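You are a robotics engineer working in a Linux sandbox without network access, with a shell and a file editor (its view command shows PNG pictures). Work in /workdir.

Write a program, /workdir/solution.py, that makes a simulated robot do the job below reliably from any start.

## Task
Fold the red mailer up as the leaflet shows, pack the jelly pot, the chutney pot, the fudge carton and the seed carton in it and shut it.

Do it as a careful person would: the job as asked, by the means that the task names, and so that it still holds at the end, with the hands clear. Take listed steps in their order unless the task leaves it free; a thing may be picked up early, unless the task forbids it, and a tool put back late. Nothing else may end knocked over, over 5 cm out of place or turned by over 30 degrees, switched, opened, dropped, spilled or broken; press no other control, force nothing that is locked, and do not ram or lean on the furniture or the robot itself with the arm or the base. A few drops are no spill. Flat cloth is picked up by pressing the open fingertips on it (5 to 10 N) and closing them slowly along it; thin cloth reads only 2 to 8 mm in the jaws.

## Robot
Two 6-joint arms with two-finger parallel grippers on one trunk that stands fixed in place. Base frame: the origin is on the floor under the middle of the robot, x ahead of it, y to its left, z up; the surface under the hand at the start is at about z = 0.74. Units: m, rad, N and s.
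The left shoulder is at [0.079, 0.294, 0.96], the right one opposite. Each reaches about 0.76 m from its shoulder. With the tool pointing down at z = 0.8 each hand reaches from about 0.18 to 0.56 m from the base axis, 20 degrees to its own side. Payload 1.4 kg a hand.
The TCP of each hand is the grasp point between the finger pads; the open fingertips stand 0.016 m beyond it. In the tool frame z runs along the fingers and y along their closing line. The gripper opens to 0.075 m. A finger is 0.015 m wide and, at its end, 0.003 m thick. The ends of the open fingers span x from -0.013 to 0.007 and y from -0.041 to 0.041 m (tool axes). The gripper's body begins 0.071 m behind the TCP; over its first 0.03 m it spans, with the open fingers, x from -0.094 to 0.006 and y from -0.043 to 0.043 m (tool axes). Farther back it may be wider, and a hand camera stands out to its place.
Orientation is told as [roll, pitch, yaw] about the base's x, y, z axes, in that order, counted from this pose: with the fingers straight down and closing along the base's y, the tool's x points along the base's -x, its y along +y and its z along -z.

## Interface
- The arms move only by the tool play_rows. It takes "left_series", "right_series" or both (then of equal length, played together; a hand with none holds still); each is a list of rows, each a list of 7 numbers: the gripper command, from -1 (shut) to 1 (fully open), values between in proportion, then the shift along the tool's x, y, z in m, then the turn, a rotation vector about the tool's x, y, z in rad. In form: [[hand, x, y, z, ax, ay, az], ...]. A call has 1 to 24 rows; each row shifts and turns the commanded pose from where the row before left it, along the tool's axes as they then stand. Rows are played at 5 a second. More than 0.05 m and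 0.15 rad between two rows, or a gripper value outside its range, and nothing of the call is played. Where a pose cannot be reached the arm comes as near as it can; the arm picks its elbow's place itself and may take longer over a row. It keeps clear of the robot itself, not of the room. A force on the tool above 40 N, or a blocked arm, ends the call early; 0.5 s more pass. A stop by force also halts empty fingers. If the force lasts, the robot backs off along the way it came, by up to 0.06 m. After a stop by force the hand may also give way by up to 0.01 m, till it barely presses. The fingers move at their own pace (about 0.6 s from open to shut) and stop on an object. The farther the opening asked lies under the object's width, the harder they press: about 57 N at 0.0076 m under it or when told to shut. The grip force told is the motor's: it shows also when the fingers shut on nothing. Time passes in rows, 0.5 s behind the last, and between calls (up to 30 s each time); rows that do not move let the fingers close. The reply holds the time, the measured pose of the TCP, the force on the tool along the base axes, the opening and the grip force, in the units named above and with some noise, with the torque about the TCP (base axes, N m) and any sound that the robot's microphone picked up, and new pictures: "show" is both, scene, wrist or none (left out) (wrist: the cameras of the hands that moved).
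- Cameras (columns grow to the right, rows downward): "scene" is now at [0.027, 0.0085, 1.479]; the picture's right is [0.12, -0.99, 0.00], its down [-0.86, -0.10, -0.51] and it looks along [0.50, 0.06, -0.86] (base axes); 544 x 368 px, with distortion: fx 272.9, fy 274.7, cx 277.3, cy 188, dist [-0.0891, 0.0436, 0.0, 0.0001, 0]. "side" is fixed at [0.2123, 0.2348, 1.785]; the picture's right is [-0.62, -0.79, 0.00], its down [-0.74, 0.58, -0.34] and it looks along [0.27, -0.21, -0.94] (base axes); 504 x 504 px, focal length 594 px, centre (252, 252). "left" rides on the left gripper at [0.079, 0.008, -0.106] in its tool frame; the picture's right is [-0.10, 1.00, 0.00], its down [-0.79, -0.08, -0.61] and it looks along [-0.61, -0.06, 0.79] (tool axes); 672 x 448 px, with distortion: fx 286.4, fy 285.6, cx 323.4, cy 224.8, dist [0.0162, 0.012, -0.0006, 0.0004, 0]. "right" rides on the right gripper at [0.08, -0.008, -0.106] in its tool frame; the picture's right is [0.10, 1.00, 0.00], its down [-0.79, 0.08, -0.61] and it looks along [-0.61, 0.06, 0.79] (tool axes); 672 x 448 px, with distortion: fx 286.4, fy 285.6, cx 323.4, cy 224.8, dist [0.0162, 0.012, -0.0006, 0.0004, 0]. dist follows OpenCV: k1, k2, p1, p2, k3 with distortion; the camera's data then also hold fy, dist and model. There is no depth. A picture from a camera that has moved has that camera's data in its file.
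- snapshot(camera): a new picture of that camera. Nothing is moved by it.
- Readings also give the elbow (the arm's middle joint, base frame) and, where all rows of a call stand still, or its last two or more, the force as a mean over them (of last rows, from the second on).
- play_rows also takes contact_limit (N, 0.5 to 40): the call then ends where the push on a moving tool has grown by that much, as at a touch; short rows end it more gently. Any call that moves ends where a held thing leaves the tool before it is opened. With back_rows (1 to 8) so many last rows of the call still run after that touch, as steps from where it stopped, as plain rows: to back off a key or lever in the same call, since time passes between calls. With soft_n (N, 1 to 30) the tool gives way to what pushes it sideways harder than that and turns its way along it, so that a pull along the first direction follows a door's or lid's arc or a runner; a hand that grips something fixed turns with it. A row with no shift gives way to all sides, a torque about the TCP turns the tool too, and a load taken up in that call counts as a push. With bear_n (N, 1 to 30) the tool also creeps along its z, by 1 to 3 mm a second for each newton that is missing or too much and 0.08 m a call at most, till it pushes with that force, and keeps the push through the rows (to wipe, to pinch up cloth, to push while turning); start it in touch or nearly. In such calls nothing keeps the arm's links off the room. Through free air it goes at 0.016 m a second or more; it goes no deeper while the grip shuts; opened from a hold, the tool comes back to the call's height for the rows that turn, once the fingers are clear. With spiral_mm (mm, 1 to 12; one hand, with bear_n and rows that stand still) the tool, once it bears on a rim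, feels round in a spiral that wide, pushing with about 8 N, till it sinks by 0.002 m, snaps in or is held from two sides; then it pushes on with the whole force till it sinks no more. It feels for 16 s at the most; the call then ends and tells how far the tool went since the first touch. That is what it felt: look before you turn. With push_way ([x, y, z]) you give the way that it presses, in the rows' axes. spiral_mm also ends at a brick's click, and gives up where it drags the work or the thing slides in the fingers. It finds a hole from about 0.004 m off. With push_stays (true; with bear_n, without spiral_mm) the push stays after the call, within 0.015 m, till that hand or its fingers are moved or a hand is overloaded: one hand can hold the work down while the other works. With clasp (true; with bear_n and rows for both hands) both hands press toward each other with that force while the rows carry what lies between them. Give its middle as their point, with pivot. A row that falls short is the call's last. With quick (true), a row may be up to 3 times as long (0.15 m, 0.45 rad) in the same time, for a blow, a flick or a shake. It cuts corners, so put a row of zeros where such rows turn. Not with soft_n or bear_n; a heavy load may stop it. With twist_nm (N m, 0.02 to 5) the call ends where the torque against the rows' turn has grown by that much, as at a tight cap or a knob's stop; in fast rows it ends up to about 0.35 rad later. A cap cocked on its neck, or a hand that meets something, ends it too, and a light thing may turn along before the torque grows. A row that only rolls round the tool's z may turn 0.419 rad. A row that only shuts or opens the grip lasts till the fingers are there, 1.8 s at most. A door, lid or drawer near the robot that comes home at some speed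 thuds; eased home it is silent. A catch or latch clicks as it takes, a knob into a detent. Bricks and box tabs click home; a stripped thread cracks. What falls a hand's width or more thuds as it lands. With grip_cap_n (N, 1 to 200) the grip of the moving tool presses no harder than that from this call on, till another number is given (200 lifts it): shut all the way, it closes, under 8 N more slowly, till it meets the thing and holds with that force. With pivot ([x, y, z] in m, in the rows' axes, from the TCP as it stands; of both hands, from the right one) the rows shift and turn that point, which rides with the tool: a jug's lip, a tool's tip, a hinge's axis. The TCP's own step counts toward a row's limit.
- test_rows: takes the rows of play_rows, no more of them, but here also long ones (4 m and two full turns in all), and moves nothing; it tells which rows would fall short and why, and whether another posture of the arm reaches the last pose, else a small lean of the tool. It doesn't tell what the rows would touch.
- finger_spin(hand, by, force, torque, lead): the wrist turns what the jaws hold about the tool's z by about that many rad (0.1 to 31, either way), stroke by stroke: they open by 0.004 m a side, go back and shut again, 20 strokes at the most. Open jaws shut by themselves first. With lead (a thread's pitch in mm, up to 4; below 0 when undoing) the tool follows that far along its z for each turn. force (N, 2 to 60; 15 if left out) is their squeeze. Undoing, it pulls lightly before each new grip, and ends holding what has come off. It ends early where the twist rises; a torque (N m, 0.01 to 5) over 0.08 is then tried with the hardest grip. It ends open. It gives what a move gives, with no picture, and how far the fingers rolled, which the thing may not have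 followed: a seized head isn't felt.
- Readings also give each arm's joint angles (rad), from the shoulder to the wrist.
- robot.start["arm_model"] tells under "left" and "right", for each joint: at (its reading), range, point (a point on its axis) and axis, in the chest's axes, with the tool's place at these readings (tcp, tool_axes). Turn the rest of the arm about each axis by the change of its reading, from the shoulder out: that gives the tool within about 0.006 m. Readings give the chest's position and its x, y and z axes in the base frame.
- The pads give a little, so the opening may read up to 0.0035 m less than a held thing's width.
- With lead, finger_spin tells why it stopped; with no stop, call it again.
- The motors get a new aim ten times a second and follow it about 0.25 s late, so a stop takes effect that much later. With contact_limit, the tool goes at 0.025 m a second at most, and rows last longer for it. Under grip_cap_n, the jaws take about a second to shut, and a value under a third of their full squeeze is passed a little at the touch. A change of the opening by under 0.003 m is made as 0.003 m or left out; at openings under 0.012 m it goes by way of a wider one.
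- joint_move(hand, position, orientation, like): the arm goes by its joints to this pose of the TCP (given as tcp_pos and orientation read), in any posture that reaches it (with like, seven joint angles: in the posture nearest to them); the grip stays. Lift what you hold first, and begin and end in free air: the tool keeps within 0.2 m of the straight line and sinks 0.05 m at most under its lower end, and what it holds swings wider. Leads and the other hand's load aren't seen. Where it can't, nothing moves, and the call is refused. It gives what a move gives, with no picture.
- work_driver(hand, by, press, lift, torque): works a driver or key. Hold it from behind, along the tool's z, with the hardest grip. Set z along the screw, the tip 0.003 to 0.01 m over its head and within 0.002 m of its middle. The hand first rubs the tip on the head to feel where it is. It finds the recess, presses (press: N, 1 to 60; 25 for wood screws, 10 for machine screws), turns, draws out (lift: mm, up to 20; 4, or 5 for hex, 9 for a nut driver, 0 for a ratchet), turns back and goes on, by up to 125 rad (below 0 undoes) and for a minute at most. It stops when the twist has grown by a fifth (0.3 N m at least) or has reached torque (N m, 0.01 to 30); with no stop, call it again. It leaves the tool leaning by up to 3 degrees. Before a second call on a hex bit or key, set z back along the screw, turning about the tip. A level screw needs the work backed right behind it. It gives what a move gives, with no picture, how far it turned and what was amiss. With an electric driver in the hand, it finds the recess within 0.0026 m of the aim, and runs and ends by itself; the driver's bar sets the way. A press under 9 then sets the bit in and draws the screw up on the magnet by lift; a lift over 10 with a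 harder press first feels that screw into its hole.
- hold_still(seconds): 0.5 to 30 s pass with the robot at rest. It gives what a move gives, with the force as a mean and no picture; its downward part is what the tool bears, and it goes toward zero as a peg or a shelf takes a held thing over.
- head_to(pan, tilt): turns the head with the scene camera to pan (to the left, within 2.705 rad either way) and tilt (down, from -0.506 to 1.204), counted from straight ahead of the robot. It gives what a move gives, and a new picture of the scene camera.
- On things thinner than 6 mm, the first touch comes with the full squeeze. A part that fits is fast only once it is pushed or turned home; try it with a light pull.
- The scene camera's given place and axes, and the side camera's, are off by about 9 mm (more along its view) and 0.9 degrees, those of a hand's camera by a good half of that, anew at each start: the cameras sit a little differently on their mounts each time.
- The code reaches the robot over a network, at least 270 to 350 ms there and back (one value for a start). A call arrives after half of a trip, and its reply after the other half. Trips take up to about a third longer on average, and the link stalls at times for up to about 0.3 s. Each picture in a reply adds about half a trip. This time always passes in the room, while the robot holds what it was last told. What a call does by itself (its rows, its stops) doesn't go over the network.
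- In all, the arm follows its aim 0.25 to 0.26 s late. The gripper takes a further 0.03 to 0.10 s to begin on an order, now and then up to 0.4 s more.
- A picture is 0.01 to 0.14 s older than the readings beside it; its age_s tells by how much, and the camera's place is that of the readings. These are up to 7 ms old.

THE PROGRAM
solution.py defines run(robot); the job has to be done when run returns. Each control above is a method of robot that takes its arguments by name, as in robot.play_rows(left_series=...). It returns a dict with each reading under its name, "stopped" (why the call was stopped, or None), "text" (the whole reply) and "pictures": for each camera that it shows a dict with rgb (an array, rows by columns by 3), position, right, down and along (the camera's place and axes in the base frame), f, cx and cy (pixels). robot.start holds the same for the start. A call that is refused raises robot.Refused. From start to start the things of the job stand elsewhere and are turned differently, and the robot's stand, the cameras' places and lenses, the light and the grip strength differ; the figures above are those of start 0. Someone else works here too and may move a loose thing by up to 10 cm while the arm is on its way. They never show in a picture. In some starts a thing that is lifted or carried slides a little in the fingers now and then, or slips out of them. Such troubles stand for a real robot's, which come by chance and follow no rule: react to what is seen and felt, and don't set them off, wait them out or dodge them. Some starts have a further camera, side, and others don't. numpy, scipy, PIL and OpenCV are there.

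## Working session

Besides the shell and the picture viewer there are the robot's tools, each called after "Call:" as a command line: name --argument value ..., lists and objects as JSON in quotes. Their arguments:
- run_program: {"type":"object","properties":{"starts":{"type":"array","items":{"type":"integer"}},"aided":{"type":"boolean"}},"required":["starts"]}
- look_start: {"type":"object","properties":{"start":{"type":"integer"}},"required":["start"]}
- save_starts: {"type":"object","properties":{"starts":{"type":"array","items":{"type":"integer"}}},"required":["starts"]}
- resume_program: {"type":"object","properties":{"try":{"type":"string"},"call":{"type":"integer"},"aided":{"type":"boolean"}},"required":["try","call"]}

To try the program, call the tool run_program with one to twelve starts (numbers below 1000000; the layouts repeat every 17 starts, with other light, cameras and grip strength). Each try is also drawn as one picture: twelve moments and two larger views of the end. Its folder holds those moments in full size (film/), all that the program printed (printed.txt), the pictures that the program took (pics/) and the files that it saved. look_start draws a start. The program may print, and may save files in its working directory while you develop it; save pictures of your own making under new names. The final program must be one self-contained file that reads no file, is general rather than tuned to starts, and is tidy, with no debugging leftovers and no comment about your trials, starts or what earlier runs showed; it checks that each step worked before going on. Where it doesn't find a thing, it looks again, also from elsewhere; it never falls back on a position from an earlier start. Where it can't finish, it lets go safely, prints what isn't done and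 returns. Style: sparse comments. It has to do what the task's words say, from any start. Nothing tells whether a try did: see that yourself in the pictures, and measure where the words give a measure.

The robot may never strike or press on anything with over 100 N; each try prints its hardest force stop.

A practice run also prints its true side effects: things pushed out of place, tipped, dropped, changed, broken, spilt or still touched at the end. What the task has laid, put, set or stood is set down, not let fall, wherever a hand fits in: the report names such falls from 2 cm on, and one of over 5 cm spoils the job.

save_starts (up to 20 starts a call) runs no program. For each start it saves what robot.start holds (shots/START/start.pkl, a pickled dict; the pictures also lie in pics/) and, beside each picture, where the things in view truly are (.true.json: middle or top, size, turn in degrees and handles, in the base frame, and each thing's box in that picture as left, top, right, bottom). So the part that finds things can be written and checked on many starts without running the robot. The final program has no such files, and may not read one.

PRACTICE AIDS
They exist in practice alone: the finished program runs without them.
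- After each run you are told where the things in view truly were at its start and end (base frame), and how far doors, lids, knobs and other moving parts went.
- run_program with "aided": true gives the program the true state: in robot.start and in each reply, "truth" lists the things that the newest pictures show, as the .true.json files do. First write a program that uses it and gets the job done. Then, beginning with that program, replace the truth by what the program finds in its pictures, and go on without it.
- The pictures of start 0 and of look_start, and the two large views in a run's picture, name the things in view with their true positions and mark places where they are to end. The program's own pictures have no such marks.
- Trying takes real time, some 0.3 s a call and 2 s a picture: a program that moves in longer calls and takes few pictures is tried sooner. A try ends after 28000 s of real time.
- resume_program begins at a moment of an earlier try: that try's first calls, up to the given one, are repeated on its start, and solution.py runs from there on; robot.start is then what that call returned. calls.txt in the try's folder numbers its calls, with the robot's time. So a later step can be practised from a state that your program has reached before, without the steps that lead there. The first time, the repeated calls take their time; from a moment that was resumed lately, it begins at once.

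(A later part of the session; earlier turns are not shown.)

```bash
cd /workdir && ls && wc -l src/*.py && cat mk2.sh && cat src/debug.py && cat exp/y2.py
```

```text
__pycache__
cal.py
cal2.py
dev.py
exp
geo.py
lg
mk.sh
mk2.sh
mont.py
pics
rect.py
runs
shots
solution.py
src
src_v1
src_v2a
src_v2b
start0
t1.py
t2.py
t3.py
tips.py
tmp
   121 src/debug.py
    88 src/drag.py
   182 src/fold.py
   151 src/goods.py
   171 src/job.py
   110 src/kin.py
   115 src/lid.py
   124 src/model.py
   151 src/motion.py
    46 src/pack.py
   125 src/plan.py
   122 src/scene.py
   299 src/track.py
   234 src/walls.py
    84 src/xlib.py
  2123 total
#!/bin/bash
cd /workdir/src; cat kin.py model.py track.py scene.py motion.py plan.py job.py goods.py drag.py fold.py walls.py pack.py lid.py debug.py ../"$1" > ../solution.py; cd ..; python3 -m py_compile solution.py


import time, pickle, os, traceback
np.set_printoptions(precision=3, suppress=True, linewidth=200)
STD = ('t:', 'left_', 'right_', 'chest', 'head', 'left joints', 'right joints', 'stops so far')
TRUE_NAME = {'front': 'front wall', 'back': 'back wall', 'lid': 'lid', 'tuck': 'tuck flap'}
for _n, _s in (('R', 'right'), ('L', 'left')):
    for _a, _b in (('fear', 'front ear'), ('bear', 'back ear'), ('outer', 'outer wall'), ('top', 'wall top'), ('inner', 'inner wall'), ('wing', 'lid wing')):
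        TRUE_NAME[_a + _n] = _s + ' ' + _b
_print, LOG = print, []


def print(*a, show=False):
    """Details go to log.txt; only headlines to the reply."""
    with open('log.txt', 'a') as f: _print(*a, file=f)
    if show: _print(*a)


def _plain(v):
    if isinstance(v, (Mailer, Table)): return (type(v).__name__, v.__dict__)
    return v


class Spy:
    """Wraps the robot: logs replies and keeps the truth."""
    def __init__(s, robot):
        s._r = robot; s.start = robot.start; s.Refused = robot.Refused; s.T = {}; s.n = 0; s.t = 0; s.job = None; s.told = {}; s.gauge = (np.eye(3), np.zeros(3), 0); s.fresh = set(); s.wrong = []
        s.note(robot.start, 'start')
    def note(s, r, name):
        for t in r.get('truth') or []: s.T[t['name']] = t; s.fresh.add(t['name'])
        s.t = r.get('t', s.t)
        r = dict(r); r['text'] = r.get('text', '')[:400] if r.get('stopped') else ''; r.pop('arm_model', None)
        with open('log.pkl', 'ab') as f: pickle.dump(dict(n=s.n, call=name, r=r), f)
        if s.job: s.keep()
    def keep(s, **more):
        a = s.job.arms; keep = {k: _plain(v) for k, v in s.job.__dict__.items() if k not in ('robot', 'arms')}
        with open('state.pkl', 'ab') as f: pickle.dump(dict(t=s.t, n=s.n, arms=(a.aim, a.sent, a.lead, a.gap), T=s.T, job=keep, off=OFF, gauge=s.gauge, **more), f)
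    def __getattr__(s, name):
        f = getattr(s._r, name)
        def g(**kw):
            r = f(**kw); s.n += 1; s.note(r, name)
            if name in ('play_rows', 'hold_still'):
                extra = [l[:150] for l in r['text'].split('\n') if l and not l.startswith(STD)]
                if extra: print(f'  >>#{s.n}', extra)
            return r
        return g
    def ang(s):
        return {k: s.T['red mailer ' + v]['now'] for k, v in TRUE_NAME.items() if 'red mailer ' + v in s.T}
    def true(s, p): return s.gauge[0] @ np.asarray(p, float) + s.gauge[1]
    def mailer(s):
        t = s.T['red mailer']; yaw = t['yaw'] + s.gauge[2]; tilt = t['tilt'] if t['tilt'] > 6 else 0
        o = s.true(vec(*t['centre'][:2], TABLE)) - rz(yaw) @ V * .059 * (1 - cd(tilt))
        return Mailer(o, yaw, {**s.ang(), 'base': tilt})
    def set_gauge(s, m):
        if 'red mailer' in s.T:
            t = s.T['red mailer']; d = wrap(m.yaw - t['yaw'], 180); s.gauge = (rz(d), m.o - rz(d) @ vec(*t['centre'][:2], TABLE), d)
    def angles(s):
        new = {k: a for k, a in s.ang().items() if abs(a - s.told.get(k, 0)) > 1.4}; s.told.update(new)
        return ' '.join(f"{k}={a:.0f}" for k, a in new.items())


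def say(job, tag='', hands=SIDE, at=TIP, show=False):
    s, a, m = job.robot, job.arms, job.box
    o = f'#{s.n} {tag} '
    for h in hands:
        o += f"{h[0]}{np.round(m.local(a.point(h, at)) * 1e3).astype(int)} F{np.round(m.R.T @ a.push(h), 1)} g{a.opening(h) * 1e3:.0f} "
    if 'red mailer' in s.T:
        t = s.T['red mailer']
        o += f"| M{np.round(m.local(s.true(t['centre'])) * 1e3).astype(int)} y{wrap(t['yaw'] + s.gauge[2] - m.yaw, 180):.0f} t{t['tilt']} | {s.angles()}"
    print(o, show=show)


def begin(cls, robot, run=None):
    """With run: takes up the state that that try had at the resumed moment."""
    j = cls(Spy(robot)); j.robot.job = j
    if run:
        ds = []
        with open(f'/workdir/runs/{run}/state.pkl', 'rb') as f:
            while f.peek(1): ds.append(pickle.load(f))
        d = [d for d in ds if 'mark' in d and abs(d['t'] - robot.start['t']) < .06][-1]
        j.arms.aim, j.arms.sent, j.arms.lead, j.arms.gap = d['arms']; j.robot.T = {**d['T'], **j.robot.T}; j.robot.gauge = d['gauge']; j.robot.n = d['n']; j.resumed = d['mark']
        for c in OFF: OFF[c][:] = d['off'][c]
        for k, v in d['job'].items():
            if isinstance(v, tuple) and v and isinstance(v[0], str) and v[0] in ('Mailer', 'Table'):
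                o = object.__new__(globals()[v[0]]); o.__dict__.update(v[1]); v = o
            if k != 'resumed': setattr(j, k, v)
        j.robot.angles()
    return j


def stages(j, steps, upto=None):
    """Runs (name, function) steps, from the resumed one on; marks a moment to resume at before each."""
    names = [n for n, _ in steps]; t0 = time.time(); heads = []
    try:
        for name, f in steps[names.index(j.resumed) if getattr(j, 'resumed', None) else 0:]:
            j.wait(.5); j.robot.keep(mark=name); heads.append(f'{name}@{j.robot.n}'); print('==', heads[-1])
            f()
            if name == upto: break
    except Exception as e:
        print(traceback.format_exc()); heads.append(f'FAILED #{j.robot.n} {e!r}')
    print(' '.join(heads), f'| wrong {j.robot.wrong} t {j.robot.t:.0f} real {time.time() - t0:.0f}', ' '.join(f'{k}={a:.0f}' for k, a in j.robot.ang().items() if abs(a) > 2), show=True)


class Truthful:
    """Runs the tracker, logs its errors and, with FALLBACK, replaces what is badly wrong by the truth."""
    def look(s, *others, **free):
        prior = s.box; r = s.robot; r.fresh = set()
        super().look(*others, **free)
        if 'red mailer' not in r.T:
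            r.keep(look=free, others=others, truth=_plain(s.box), prior=_plain(prior), fresh=set()); return
        T, m = r.mailer(), s.box
        fresh = {k for k, v in TRUE_NAME.items() if 'red mailer ' + v in r.fresh} | {'base'}
        r.keep(look=free, others=others, truth=_plain(T), prior=_plain(prior), fresh=fresh)
        d, y = T.local(m.o) * 1e3, wrap(m.yaw - T.yaw, 180)
        bad = {k: m.ang[k] - T.ang[k] for k in fresh if abs(m.ang[k] - T.ang[k]) > 5}
        wrong = [k for k, e in bad.items() if abs(e) > 16]; lost = np.abs(d).max() > 7 or abs(y) > 4
        print(f"  look#{r.n} d[{d[0]:.0f} {d[1]:.0f}] y{y:.1f} hit {m.hits.sum() / max(1, m.tried.sum()):.2f}", ' '.join(f'{k}={T.ang[k]:.0f}{e:+.0f}' for k, e in bad.items()), 'WRONG' * bool(wrong or lost))
        if FALLBACK and (wrong or lost):
            r.wrong.append(r.n)
            s.box = Mailer(*((T.o, T.yaw) if lost else (m.o, m.yaw)), {**m.ang, **{k: T.ang[k] for k in (fresh if lost else bad)}})
FALLBACK = True


class T(Truthful, Closing): pass
RESUME, UPTO = None, None
def run(robot):
    j = begin(T, robot, RESUME); L, R = 'left', 'right'
    def cal(): j.calibrate(); j.robot.set_gauge(j.box)
    def seq(*fs): return lambda: [f(*a) for f, *a in fs]
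    def wings(h): j.until(lambda: j.box.ang['wing' + side_of(h)[1]] > 85, lambda: j.wing(h), 'wing')
    stages(j, [('cal', cal), ('room', j.make_room), ('drag', j.drag), ('ends', j.end_walls), ('turn', j.turn),
               ('earsR', seq((j.hold_front, L), (j.ears, R), (j.unpinch, L))), ('earsL', seq((j.aside, L), (j.hold_front, R), (j.ears, L))),
               ('sideL', seq((j.side_wall, L), (j.unpinch, R), (j.aside, R))), ('sideR', seq((j.hold_side, L), (j.side_wall, R), (j.unpinch, L))),
               ('pack', j.pack_all), ('wingR', seq((j.hold_tuck, L), (wings, R), (j.let_tuck_go, L), (j.aside, L), (j.look,))),
               ('wingL', seq((j.hold_tuck, R), (wings, L))), ('tuck', seq((j.hold_front, L), (j.turn_tuck, R), (j.unpinch, L), (j.look,))),
               ('shut', seq((j.shut, R), (j.aside,), (j.look,))), ('end', lambda: 0)], UPTO)
```

```bash
cd /workdir && cat src/kin.py src/model.py src/motion.py
```

```text
import re
from contextlib import suppress

import numpy as np
import cv2
from scipy.spatial.transform import Rotation as Rot

R0 = np.diag([-1., 1., -1.])
SIDE = {'left': 1., 'right': -1.}
Q_LO = np.array([-2.583, -1.536, 0.035, -1.536, 0.035, -2.059])
Q_HI = np.array([3.019, 2.059, 3.054, 1.536, 3.107, 2.059])
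# What the calibration finds: each camera's shift and turn on its mount, then its arm's errors (see fk).
OFF = {camera: np.zeros(18) for camera in ('left', 'right', 'scene')}
AS_TOLD = np.zeros(18)


def vec(*a):
    return np.array(a, float)


TABLE = .74
U, V, UP = np.eye(3)


def unit(v):
    v = np.asarray(v, float)
    return v / np.linalg.norm(v)


def rotv(v):
    return cv2.Rodrigues(np.asarray(v, float))[0]


def logr(R):
    return Rot.from_matrix(R).as_rotvec()


def rx(deg):
    return rotv([np.radians(deg), 0, 0])


def ry(deg):
    return rotv([0, np.radians(deg), 0])


def rz(deg):
    return rotv([0, 0, np.radians(deg)])


def wrap(a, half=np.pi):
    return (a + half) % (2 * half) - half


def arm_errors(hand, off):
    """The true joint angles less their readings, and the turn and shift of the whole arm."""
    off = OFF[hand] if off is None else off
    foot, R = vec(.06, .3 * SIDE[hand], .96), rotv(off[15:])
    return off[6:12], R, foot - R @ foot + off[12:15]


def fk(hand, q, links=False, off=None):
    """The TCP pose for joint angles (one set or many), and on request each joint's place and axis."""
    s, (zero, R, t), out = SIDE[hand], arm_errors(hand, off), []
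    pts = [(.06, .3 * s, .96), (.08, .3 * s, .96), (.08, .3 * s, 1.224), (.325, .3 * s, 1.284),
           (.399, .3 * s, 1.284), (.399, .3 * s, 1.284)]
    axes = [(0, 0, -s), (0, 1, 0), (0, 1, 0), (0, 1, 0), (0, 0, s), (-s, 0, 0)]
    for p, (x, y, z), d in zip(np.array(pts), axes, (q + zero - [0, 0, np.pi / 2, 0, np.pi / 2, 0]).T):
        K, at = np.array([[0, -z, y], [z, 0, -x], [-y, x, 0]]), R @ p + t
        R = R @ (np.eye(3) + np.sin(d)[..., None, None] * K + (1 - np.cos(d))[..., None, None] * (K @ K))
        t = at - R @ p
        out.append((R @ p + t, R @ vec(x, y, z)))
    pose = R @ vec(.5653, .3 * s, 1.24) + t, R @ np.array([[0, 0, 1.], [0, 1, 0], [-1, 0, 0]])
    return (*pose, out) if links else pose


def ik(hand, p, R, off=None):
    """Joint angles for a TCP pose and the least room left to a joint's end (rad, below 0: out of reach)."""
    s, (zero, A, t) = SIDE[hand], arm_errors(hand, off)
    p, R = A.T @ (p - t), A.T @ R
    w = p + R @ vec(-.044, 0, -.1663) - vec(.06, .3 * s, .96)
    az = np.arctan2(w[1], w[0])
    T = rotv([0, 0, -az]) @ R
    z = T[:, 2]
    side = np.arcsin(np.clip(z[1], -1, 1))
    pitch = np.arctan2(-z[2], z[0])
    X = rotv([0, 0, -side]) @ rotv([0, -pitch, 0]) @ T[:, 1]
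    roll = np.arctan2(X[2], X[1])
    r, h = np.hypot(w[0], w[1]) - .02 - .074 * np.cos(pitch), w[2] + .074 * np.sin(pitch)
    a, b, d = .264, np.hypot(.245, .06), np.hypot(r, h)
    over = max(0., d - (a + b))
    d = min(d, a + b - 1e-9)
    q2 = np.arctan2(r, h) - np.arccos(np.clip((a * a + d * d - b * b) / (2 * a * d), -1, 1))
    q3 = np.pi - np.arccos(np.clip((a * a + b * b - d * d) / (2 * a * b), -1, 1)) + np.arctan2(.06, .245)
    q = vec(-s * az, q2, q3, pitch - q2 - q3 + np.pi / 2, np.pi / 2 + s * side, -s * roll) - zero
    room = min((q - Q_LO).min(), (Q_HI - q).min(), q[2] - .45 - 10 * over)
    return q, room


def jacobian(hand, q, point):
    links = fk(hand, q, True)[2]
    return np.array([np.r_[np.cross(a, point - o), a] for o, a in links]).T


KP = vec(80, 80, 80, 10, 10, 10)


def loaded(hand, p, R, point, force):
    """The command under which the soft arm stands at p, R while its point pushes with that force."""
    q = ik(hand, p, R)[0]
    return fk(hand, q + jacobian(hand, q, point)[:3].T @ force / KP)


# The mailer. Its frame: u to the right, v toward the lid, w up from the table.
CARD = .003


def _mirror(half):
    return half + [(-u, v) for u, v in reversed(half)]


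def _panels():
    notch = [(10.5 * np.sin(a), -116.5 + 10.5 * np.cos(a)) for a in np.radians([15, 45, 70, 90])]
    corner = [(62 + 25 * np.cos(a), 259.5 + 25 * np.sin(a)) for a in np.radians([0, 22, 45, 68, 90])]
    ear = [(100, 62.5), (149, 62.5), (154, 66), (154, 99.5), (128.5, 113.5), (100, 115.5)]
    out = {'base': (None, (0, 59), (-1, 0), _mirror([(103, -59), (103, 59)])),
           'front': ('base', (0, -59), (-1, 0), _mirror(notch + [(100, -116.5), (100, -59)])),
           'back': ('base', (0, 59), (1, 0), _mirror([(100, 59), (100, 117.2)])),
           'lid': ('back', (0, 117.2), (1, 0), _mirror([(92, 117.2), (92, 232)])),
           'tuck': ('lid', (0, 232), (1, 0), _mirror([(87, 232)] + corner))}
    for s, n in ((1, 'R'), (-1, 'L')):
        for name, parent, at, poly in (
                ('fear', 'front', 100, [(u, -v) for u, v in ear]),
                ('bear', 'back', 100, ear),
                ('outer', 'base', 103, [(103, -60.5), (161.2, -60.5), (161.2, 60.5), (103, 60.5)]),
                ('top', 'outer' + n, 161.2, [(161.2, -56.5), (168, -56.5), (168, 56.5), (161.2, 56.5)]),
                ('inner', 'top' + n, 168, [(168, -56), (222.5, -53.5), (222.5, 53.5), (168, 56)]),
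                ('wing', 'lid', 92, [(92, 119.5), (102, 123), (112, 131), (122, 142), (133, 157), (140, 170),
                                     (140, 208), (92, 225)])):
            out[name + n] = (parent, (s * at, 0), (0, -s), [(s * u, v) for u, v in poly])
    table = {}
    for name, (parent, at, axis, poly) in out.items():
        poly = np.array(poly, float) / 1000
        if cv2.contourArea(poly.astype(np.float32), True) < 0:
            poly = poly[::-1]
        table[name] = (parent, vec(at[0] / 1000, at[1] / 1000, CARD / 2), vec(*axis, 0), poly)
    return table


PANELS = _panels()
NAMES = list(PANELS)
SLOTS = [np.array([(s * .093, t * .019), (s * .098, t * .019), (s * .098, t * .043), (s * .093, t * .043)])
         for s in (1, -1) for t in (1, -1)]


def frames(ang):
    """Each panel's turn and shift from the flat blank, for hinge angles in degrees; the base can tip backward."""
    out = {}
    for name, (parent, at, axis, _) in PANELS.items():
        R, t = out.get(parent, (np.eye(3), np.zeros(3)))
        J = rotv(axis * np.radians(ang.get(name, 0.)))
        out[name] = (R @ J, t + R @ (at - J @ at))
    return out


def inside(poly, pts):
    a, b = poly, np.roll(poly, -1, 0)
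    x, y = pts[:, :1], pts[:, 1:2]
    cross = ((a[:, 1] > y) != (b[:, 1] > y)) & (
        x < a[:, 0] + (y - a[:, 1]) * (b[:, 0] - a[:, 0]) / (b[:, 1] - a[:, 1] + 1e-12))
    return cross.sum(1) % 2 == 1


def _edges(step=.004):
    """Points on the panels' edges: panel, the panel whose hinge it is (0 at a cut), place, outward normal."""
    rows = []
    loops = [(k, PANELS[n][3], 1) for k, n in enumerate(NAMES)]
    loops += [(0, p if cv2.contourArea(p.astype(np.float32), True) > 0 else p[::-1], -1) for p in SLOTS]
    for k, poly, sign in loops:
        for a, b in zip(poly, np.roll(poly, -1, 0)):
            size = np.linalg.norm(b - a)
            n = max(1, int(size / step))
            out = sign * vec(b[1] - a[1], a[0] - b[0]) / size
            for p in a + np.outer((np.arange(n) + .5) / n, b - a):
                across = [max(k, i) for i, name in enumerate(NAMES) if i != k and inside(PANELS[name][3], (p + .0007 * out)[None])[0]]
                if not (abs(p[0]) > .22 and .017 < abs(p[1]) < .045):
                    rows.append((k, max(across, default=0), *p, 0, *out, 0))
    rows = np.array(rows)
    return rows[:, 0].astype(int), rows[:, 1].astype(int), rows[:, 2:5], rows[:, 5:]


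EDGE_PANEL, EDGE_HINGE, EDGE_AT, EDGE_OUT = _edges()


def carried_by(hinges):
    """Which panels turn with these hinges."""
    out = {}
    for name, (parent, *_) in PANELS.items():
        out[name] = name in hinges or out.get(parent, False)
    return np.array(list(out.values()))


def first_hit(F, eye, pts, own):
    """How far along the line from the eye to each point (1: at it) another panel than its own is met."""
    hit = np.full(len(pts), np.inf)
    for k, name in enumerate(NAMES):
        R, t = F[name]
        e, P = R.T @ (eye - t), (pts - t) @ R
        f = (np.clip(e[2], .0002, CARD - .0002) - e[2]) / (P[:, 2] - e[2] + 1e-12)
        at, poly = e[:2] + f[:, None] * (P[:, :2] - e[:2]), PANELS[name][3]
        near = np.flatnonzero((f > 0) & (f < hit) & (own != k) & (at > poly.min(0)).all(1) & (at < poly.max(0)).all(1))
        if len(near):
            near = near[inside(poly, at[near])]
            hit[near] = f[near]
    return hit


class Mailer:
    def __init__(self, o, yaw, ang=None):
        self.o, self.yaw, self.ang = np.array(o, float), float(yaw), {**dict.fromkeys(NAMES, 0.), **(ang or {})}
        self.R = rz(self.yaw)

    def moved(self, x=0., y=0., yaw=0., **hinges):
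        return Mailer(self.o + (x, y, 0), self.yaw + yaw, {k: a + hinges.get(k, 0.) for k, a in self.ang.items()})

    def world(self, pts):
        return self.o + np.asarray(pts, float) @ self.R.T

    def local(self, pts):
        return (np.asarray(pts, float) - self.o) @ self.R


def place(F, panel, flat):
    R, t = np.array([F[n][0] for n in NAMES]), np.array([F[n][1] for n in NAMES])
    return np.einsum('nij,nj->ni', R[panel], flat) + t[panel]


TIP = vec(0, 0, .016)
OPEN = .075
PLAY = np.radians([.18, .04, .03, .03, .05, .07])
LEAD = np.radians([.17, .6, .4, .28, .37, .3]) + PLAY


def sd(deg):
    return np.sin(np.radians(deg))


def cd(deg):
    return np.cos(np.radians(deg))


def tool(tip, along, camera, at=TIP):
    """The TCP pose that puts the hand's point `at` on tip, with the fingers along and the camera toward camera."""
    z = unit(along)
    x = unit(camera - z * (z @ camera))
    R = np.c_[x, np.cross(z, x), z]
    return tip - R @ at, R


class Trouble(Exception):
    """The job cannot go on."""


class Mishap(Trouble):
    """A step went wrong and may be tried again."""


class Arms:
    """Plays ways, lists of (position, axes) or (position, axes, opening), leading each joint by its friction."""

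    def __init__(self, robot):
        self.robot, self.now, self.clicks = robot, robot.start, 0
        self.aim, self.sent, self.lead, self.trail = {}, {}, {}, {hand: [] for hand in SIDE}
        for hand in SIDE:
            self.anew(hand)
        self.gap = {h: min(OPEN, self.opening(h)) for h in SIDE}

    def anew(self, hand):
        self.lead[hand] = np.zeros(6)
        self.aim[hand], self.sent[hand] = self.pose(hand), self.reading(hand)

    def note(self, reply):
        self.now = reply
        self.clicks += str(reply.get('heard')).count('click')

    def reading(self, hand):
        return (np.array(self.now[hand + '_tcp_pos'], float),
                Rot.from_euler('xyz', self.now[hand + '_orientation']).as_matrix() @ R0)

    def joints(self, hand):
        return ik(hand, *self.reading(hand), off=AS_TOLD)[0] - PLAY * self.lead[hand] / LEAD

    def pose(self, hand):
        return fk(hand, self.joints(hand))

    def point(self, hand, at=TIP):
        p, R = self.pose(hand)
        return p + R @ at

    def opening(self, hand):
        return self.now[hand + '_finger_gap']

    def _steps(self, ways, step, turn):
        at = {h: (*self.aim[h], self.gap[h]) for h in ways}
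        out = {h: [] for h in ways}
        for k in range(max(len(w) for w in ways.values())):
            to = {h: (*w[min(k, len(w) - 1)], at[h][2])[:3] for h, w in ways.items()}
            spin = {h: logr(at[h][1].T @ to[h][1]) for h in ways}
            n = max(max(np.linalg.norm(to[h][0] - at[h][0]) / step, np.linalg.norm(spin[h]) / turn) for h in ways)
            n = max(1, int(np.ceil(n - 1e-6)))
            for h in ways:
                (p, R, _), (p1, R1, gap) = at[h], to[h]
                a, b = p + R @ TIP, p1 + R1 @ TIP
                for f in np.arange(1, n + 1) / n:
                    Rf = R @ rotv(spin[h] * f)
                    out[h].append((a + (b - a) * f - Rf @ TIP, Rf, gap))
            at = to
        return out

    def _row(self, hand, p, R, gap):
        q = ik(hand, p, R)[0]
        self.lead[hand] = np.clip(self.lead[hand] + np.clip(2 * (q - ik(hand, *self.aim[hand])[0]), -LEAD, LEAD), -LEAD, LEAD)
        (p0, A), (p1, B) = self.sent[hand], fk(hand, q + self.lead[hand], off=AS_TOLD)
        shift, spin = [v * min(1, most / (np.linalg.norm(v) + 1e-9)) for v, most in ((A.T @ (p1 - p0), .049), (logr(A.T @ B), .148))]
        self.aim[hand], self.gap[hand], self.sent[hand] = (p, R), gap, (p0 + A @ shift, A @ rotv(spin))
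        return [float(a) for a in (np.clip(2 * gap / OPEN - 1, -1, 1), *shift, *spin)]

    def play(self, ways, step=.033, turn=.125, carrying=False, **options):
        steps, k = self._steps(ways, step, turn), 0
        while k < len(next(iter(steps.values()))):
            series = {h + '_series': [self._row(h, *r) for r in rows[k:k + 24]] for h, rows in steps.items()}
            self.note(self.robot.play_rows(**series, **options))
            k += 24
            why = self.now['stopped'] or 'out of reach' * ('out of reach' in self.now['text'])
            if why:
                for h in SIDE:
                    if h in ways or f'({h} hand)' in why:
                        self.anew(h)
                emptied = re.search(r'in row (\d+)[^:]*: the held thing left', why)
                if carrying or not emptied:
                    raise Mishap(why.split(';')[0])
                k += int(emptied[1]) - 25
        for h in ways:
            self.trail[h].append((*self.pose(h), self.gap[h]))

    def align(self, hand):
        """Takes the place where the hand hangs in free air for the one that it was sent to."""
        self.aim[hand], self.sent[hand] = self.pose(hand), fk(hand, self.joints(hand) + self.lead[hand], off=AS_TOLD)

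    def settle(self, hand, within=.002, **options):
        """Makes up, in free air, for what the hand stands off its aim."""
        for _ in range(2):
            p, R = self.aim[hand]
            if np.linalg.norm(p + R @ TIP - self.point(hand)) > within:
                self.align(hand)
                self.move(hand, (p, R), (p, R), **options)

    def move(self, hand, *way, **options):
        self.play({hand: list(way)}, **options)

    def swing(self, hand, *corners):
        """A way through sets of joint angles, along which the joints turn evenly."""
        q0, way, self.trail[hand] = ik(hand, *self.aim[hand])[0], [], []
        for q1 in corners:
            Q = np.linspace(q0, q1, 9)
            p, R = fk(hand, Q)
            steps = np.linalg.norm(np.diff(p, axis=0), axis=1) / .031, [np.linalg.norm(logr(A.T @ B)) / .12 for A, B in zip(R, R[1:])]
            way += list(zip(*fk(hand, np.linspace(q0, q1, int(8 * np.max(steps)) + 2)[1:]))) + [fk(hand, q1)]
            q0 = q1
        return way

    def raised(self, hand, by):
        p, R = self.pose(hand)
        return p + UP * by, R

    def lacking(self, hand, tip):
        """The force that would bring the fingertips from where they are to tip."""
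        J = jacobian(hand, self.joints(hand), self.point(hand))[:3]
        return np.linalg.solve(J / KP @ J.T + np.eye(3) / 1500, tip - self.point(hand))

    def push(self, hand):
        """The force that the fingertips put on things, from how far the joints lag."""
        q = self.joints(hand)
        trust = 1 / vec(.45, 1.2, .6, .07, .07, .05)
        J = jacobian(hand, q, self.point(hand))[:3].T * trust[:, None]
        return np.linalg.lstsq(J, KP * (ik(hand, *self.sent[hand], off=AS_TOLD)[0] - self.lead[hand] - q) * trust, rcond=None)[0]
```

```bash
cd /workdir && cat src/plan.py src/job.py
```

```text
# Solids are boxes with rounded edges: middle, axes, half sizes, rounding.
TOP = (vec(.6, 0, TABLE - .1), np.eye(3), vec(.45, .9, .1), 0)
TRUNK = (vec(.03, 0, .885), np.eye(3), vec(.13, .4, .045), .012)
NEIGHBOURS = [(vec(.5, s * .95, TABLE), np.eye(3), vec(.5, .28, .15), 0) for s in (1, -1)]
LINKS = ((2, 3, .045), (3, 4, .04))
LEVER = vec(.42, .42, .36, .25, .2, .12)
MARGIN = .02


def bounds(points, R, rounding=0.):
    low, high = (points @ R).min(0), (points @ R).max(0)
    return R @ (low + high) / 2, R, (high - low) / 2, rounding


def panel_solids(m):
    out = {}
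    for name, (R, t) in frames(m.ang).items():
        flat = np.array([(u, v, w) for u, v in PANELS[name][3] for w in (0, CARD)])
        out[name] = bounds(m.world(flat @ R.T + t), m.R @ R)
    return out


def good_solid(name, at, yaw):
    size = vec(*GOODS[name][0])
    return at + UP * size[2] / 2, rz(yaw), size / 2, 0


def leaflet_solid(foot):
    across = unit(np.r_[foot[1] - foot[0], 0])
    slope = unit(np.cross(across, UP) + UP)
    ends = np.c_[foot, [TABLE, TABLE]] + np.outer((-.02, .02), across)
    return bounds(np.r_[ends, ends + .35 * slope], np.c_[slope, across, np.cross(slope, across)], .004)


def arm_solids(hand, q, gap):
    """An arm as the other one must avoid it; the robot itself keeps the two further apart than they could be."""
    p, R, links = fk(hand, q, True)
    out = [bounds(hull, R, .004 if k < 4 else .018) for k, hull in enumerate(hand_hulls(p, R, gap))]
    for i, j, radius in ((1, 2, .05), *LINKS):
        along = unit(links[j][0] - links[i][0])
        axes = np.c_[along, links[1][1], np.cross(along, links[1][1])]
        out.append(bounds(np.array([links[i][0], links[j][0]]), axes, radius + .018))
    return out


def hand_points(gap):
    out = []
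    for hull in hand_hulls(np.zeros(3), np.eye(3), gap):
        grid = hull.reshape(2, 2, 2, 3)
        for axis in range(3):
            ends = np.moveaxis(grid, axis, 0)
            n = int(np.linalg.norm(ends[1] - ends[0], axis=-1).max() / .027) + 2
            grid = np.moveaxis(np.linspace(ends[0], ends[1], n), 0, axis)
        out.append(grid.reshape(-1, 3))
    return np.vstack(out)


class Space:
    """The room that a hand has among solids; load: points of what it holds, in the tool's frame."""

    def __init__(self, hand, gap, solids, load=()):
        self.hand, self.points = hand, np.vstack([hand_points(gap), *load])
        self.radii = np.r_[np.full(len(self.points), .002), np.repeat([r for *_, r in LINKS], 6)]
        self.middle, self.axes, self.half, self.rounding = map(np.array, zip(*solids))

    def gaps(self, Q):
        """The distance from each solid, for each set of joint angles."""
        p, R, links = fk(self.hand, Q, True)
        arm = [np.linspace(links[i][0], links[j][0], 6, axis=1) for i, j, _ in LINKS]
        pts = np.concatenate([p[:, None] + self.points @ R.transpose(0, 2, 1), *arm], 1).astype(np.float32)
        out = []
        for middle, axes, half in zip(self.middle, self.axes, self.half):
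            beyond = np.maximum(np.abs((pts - middle) @ axes) - half, 0)
            out.append((np.sqrt(np.einsum('...i,...i', beyond, beyond)) - self.radii).min(1))
        return np.array(out).T - self.rounding

    def room(self, *poses):
        """The least room, in m, that the hand has at these poses; a joint's end counts too."""
        Q, free = zip(*[ik(self.hand, *pose[:2]) for pose in poses])
        return min(self.gaps(np.array(Q)).min(), .2 * (min(free) - .02))

    def route(self, q0, q1):
        """The corners of a short free way in joint space, or None. Near its ends it may pass closer."""
        hand, ends, rng = self.hand, np.array([q0, q1]), np.random.default_rng(0)
        tight, tips = self.gaps(ends), fk(hand, ends)[0]
        tight = np.minimum(.7 * tight, tight - .001)

        def between(a, b, step):
            return np.linspace(a, b, int(np.linalg.norm((b - a) * LEVER) / step) + 2)[1:]

        def toward(a, b):
            """The free part of the straight way from a to b, and whether that is all of it."""
            Q = between(a, b, .012)
            gone = np.linalg.norm(fk(hand, Q)[0][:, None] - tips, axis=2)
            free = (self.gaps(Q) > np.minimum((tight + .25 * gone[..., None]).min(1), MARGIN)).all(1)
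            return (Q, True) if free.all() else (Q[:max(0, free.argmin() - 1)], False)

        def grow(tree, target):
            way = min(tree, key=lambda way: np.linalg.norm((way[-1] - target) * LEVER))
            Q, there = toward(way[-1], target)
            tree += [way + [q] for q in Q[::-1][::5][::-1]]
            return there

        def shortened(way):
            out, left = way[:1], [q for a, b in zip(way, way[1:]) for q in between(a, b, .04)]
            while left:
                k = next((k for k in range(len(left) - 1, 0, -1) if toward(out[-1], left[k])[1]), 0)
                out, left = out + [left[k]], left[k + 1:]
            return out

        if toward(q0, q1)[1]:
            return [q1]
        trees = [[q0]], [[q1]]
        backs = [(k, *ik(hand, p + way * d, R)) for d in (.05, .11, .18) for k, (p, R) in enumerate(zip(*fk(hand, ends)))
                 for way in (UP, -R[:, 2], vec(0, SIDE[hand], .3))]
        spread = np.linspace(.05, .2, 300)[:, None] * (1, .7, .7, .7, .7, .4) / LEVER
        Q = q0 + (q1 - q0) * rng.uniform(0, 1, (300, 1)) + rng.normal(0, spread)
        Q = np.clip(Q, np.maximum(Q_LO + .06, (-9, -9, .55, -9, -9, -9)), Q_HI - .06)
        for k, target in [(k, q) for k, q, room in backs if room > .03] + [(i % 2, q) for i, q in enumerate(Q)]:
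            grow(trees[k], target)
            if grow(trees[1 - k], trees[k][-1][-1]):
                return shortened(shortened(trees[0][-1] + trees[1][-1][-2::-1])[::-1])[-2::-1]
        return None


OTHER = {'left': 'right', 'right': 'left'}
# The fingertips' x, y toward the hand's side and height; where the fingers come from (0: that side, 90: the robot),
# their tilt, and where the camera points.
ASIDE = (.24, .54, .22, 150, 12, 150)
SURVEY = ((.33, .17, .19, 0, 0, 90), (.42, .2, .17, 20, 15, 0), (.4, .2, .1, 0, 40, 0), (.42, -.02, .11, 10, 45, 0),
          (.38, 0, .1, 20, 15, 10), (.36, .15, .12, 45, 30, 45), (.43, -.03, .12, 70, 35, 70), (.41, .03, .1, 90, 28, 90),
          (.38, .13, .11, 90, 25, 90), (.37, .16, .09, 0, 45, 90), (.44, .14, .1, 10, 25, 60), (.27, .2, .1, 10, 10, 10))


def leaning(out, tilt):
    """The direction of fingers that come from the side `out`, tilted from the vertical."""
    return -out * sd(tilt) - UP * cd(tilt)


def stance(hand, x, y, z, source, tilt, camera):
    out, camera = [vec(-sd(a), SIDE[hand] * cd(a), 0) for a in (source, camera)]
    return tool(vec(x, SIDE[hand] * y, TABLE + z), leaning(out, tilt), camera)


class Job:
    def __init__(self, robot):
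        self.robot, self.arms = robot, Arms(robot)
        self.box, self.table, self.goods, self.packed, self.holds = None, None, {}, [], {}

    def view(self, camera):
        return View(camera, self.robot.snapshot(camera=camera)['pictures'][camera], self.arms)

    def wait(self, seconds):
        self.arms.note(self.robot.hold_still(seconds=seconds))

    def pose(self, tip, along, camera, at=TIP):
        """A hand pose given in the mailer's frame."""
        m = self.box
        return tool(m.world(tip), m.R @ np.asarray(along, float), m.R @ np.asarray(camera, float), at)

    def space(self, hand, gap=None, without=(), load=()):
        a, other = self.arms, OTHER[hand]
        things = {name: good_solid(name, *place) for name, place in self.goods.items()}
        things.update(panel_solids(self.box) if self.box else {})
        solids = [TOP, TRUNK, *NEIGHBOURS] + [solid for name, solid in things.items() if name not in without]
        solids += [leaflet_solid(self.table.foot)] if self.table else []
        solids += arm_solids(other, a.joints(other), a.opening(other)) if other not in without else []
        return Space(hand, a.opening(hand) if gap is None else gap, solids, load)

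    def travel(self, hand, pose, **known):
        """Takes the hand to a pose round all that stands in the way. Its fingers close first, or open last."""
        self.let_go(hand)
        a, carrying = self.arms, 'load' in known
        gap = min(a.gap[hand], pose[2]) if len(pose) > 2 else a.gap[hand]
        corners = self.space(hand, None if carrying else gap, **known).route(a.joints(hand), ik(hand, *pose[:2])[0])
        if corners is None:
            raise Mishap(f'the {hand} hand finds no free way')
        way = [(*p, gap) for p in [a.aim[hand]] * (gap < a.gap[hand] - .02) + a.swing(hand, *corners)]
        a.move(hand, *way, *[pose] * (3 if len(pose) > 2 and pose[2] > gap + .003 else 1), carrying=carrying)

    def let_go(self, hand, by=.065):
        """Takes a hand off the part of the mailer that it holds, if any."""
        a, part = self.arms, self.holds.pop(hand, None)
        p, R = a.pose(hand)
        if part == 'base':
            a.move(hand, a.raised(hand, .004), a.raised(hand, by), step=.02)
        elif part:
            a.move(hand, (p, R), *[(p, R, .032)] * 3, (p - R[:, 2] * by, R), step=.02, grip_cap_n=200)

    def withdraw(self):
        """Takes the hands back the way they came, a holding hand last, and aside."""
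        a = self.arms
        for hand in sorted(SIDE, key=self.holds.__contains__):
            with suppress(Mishap):
                if hand in self.holds:
                    self.let_go(hand)
                else:
                    a.move(hand, a.raised(hand, .004), *a.trail[hand][::-1], step=.02)
                a.move(hand, *[a.raised(hand, .01)] * 2, grip_cap_n=200)
                a.align(hand)
        for hand in SIDE:
            try:
                self.aside(hand)
            except Mishap:
                a.move(hand, a.raised(hand, .08), step=.015)
                self.aside(hand)

    def until(self, done, act, failure, *guesses, tries=3):
        """Repeats a step till it is seen to be done. Guesses: the hinge angles that it should leave, or else might."""
        for _ in range(tries):
            if done():
                return
            try:
                act()
            except Mishap as mishap:
                print(f'Trying again: {mishap}')
                self.withdraw()
                self.look(*guesses, {})
            else:
                if guesses:
                    self.look(*guesses)
        if not done():
            raise Trouble(failure)

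    def views(self):
        near = [hand for hand in SIDE if np.linalg.norm(self.arms.point(hand) - self.box.o) < .4]
        return [self.view(camera) for camera in ['scene'] + near]

    def look(self, *guesses):
        """Follows the mailer in new pictures."""
        self.box = track(self.box, self.views(), guesses or [{}])

    def approach(self, hand, pose):
        """Travels to pose(), which goes by the mailer, and makes sure that the mailer has not been moved meanwhile."""
        for _ in range(3):
            before = self.box
            self.travel(hand, pose())
            self.look()
            if np.linalg.norm(self.box.o - before.o) < .012:
                return
        raise Mishap('the mailer does not stay in its place')

    def look_at_blank(self):
        views = self.views()
        for guess in (self.box, find_blank(views[0]) or self.box):
            m = fit(guess, views[:1], dict(x=.04, y=.04, yaw=15), (30, 16, 8, 4))
            m = fit(m, views, dict(x=.01, y=.01, yaw=3))
            print('blank', m.share)  #D
            if m.share > .4:
                self.box = m
                return
        self.aside()
        view = self.overview()
        self.box = fit(self.box, [view], dict(x=.02, y=.02, yaw=4))

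    def aside(self, *hands):
        for hand in hands or SIDE:
            self.travel(hand, stance(hand, *ASIDE))

    def overview(self):
        """Finds the flat blank and the table with the head's camera."""
        for pan, tilt in ((0, 1.), (.3, 1.1), (-.3, .85)):
            self.robot.head_to(pan=pan, tilt=tilt)
            view = self.view('scene')
            blank = find_blank(view)
            if blank:
                self.box, self.table = blank, Table(view)
                return view
        raise Trouble('the flat mailer is not to be seen')

    def calibrate(self):
        """Finds the errors of arms and cameras from many views of the flat blank."""
        self.aside()
        for _ in range(3):
            views, before = [self.overview()], self.box
            for hand in SIDE:
                for place in SURVEY:
                    pose = (*stance(hand, *place), OPEN)
                    if self.space(hand, OPEN).room(pose) > .005:
                        self.travel(hand, pose)
                        views.append(self.view(hand))
                self.aside(hand)
            views.append(self.overview())
            if np.linalg.norm(self.box.o - before.o) > .012 or abs(wrap(self.box.yaw - before.yaw, 180)) > 5:
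                continue
            tips = {hand: fingertips([v for v in views if v.name == hand]) for hand in SIDE}
            tips = {hand: px for hand, px in tips.items() if px is not None}
            self.box = fit(self.box, views, dict(x=.03, y=.03, yaw=4), (48, 32, 20, 12, 6, 3), tips)
            for hand in SIDE:
                self.arms.anew(hand)
            if self.box.share > .45:
                self.table = Table(views[-1])
                return
        raise Trouble('the cameras do not agree on where the mailer is')
```

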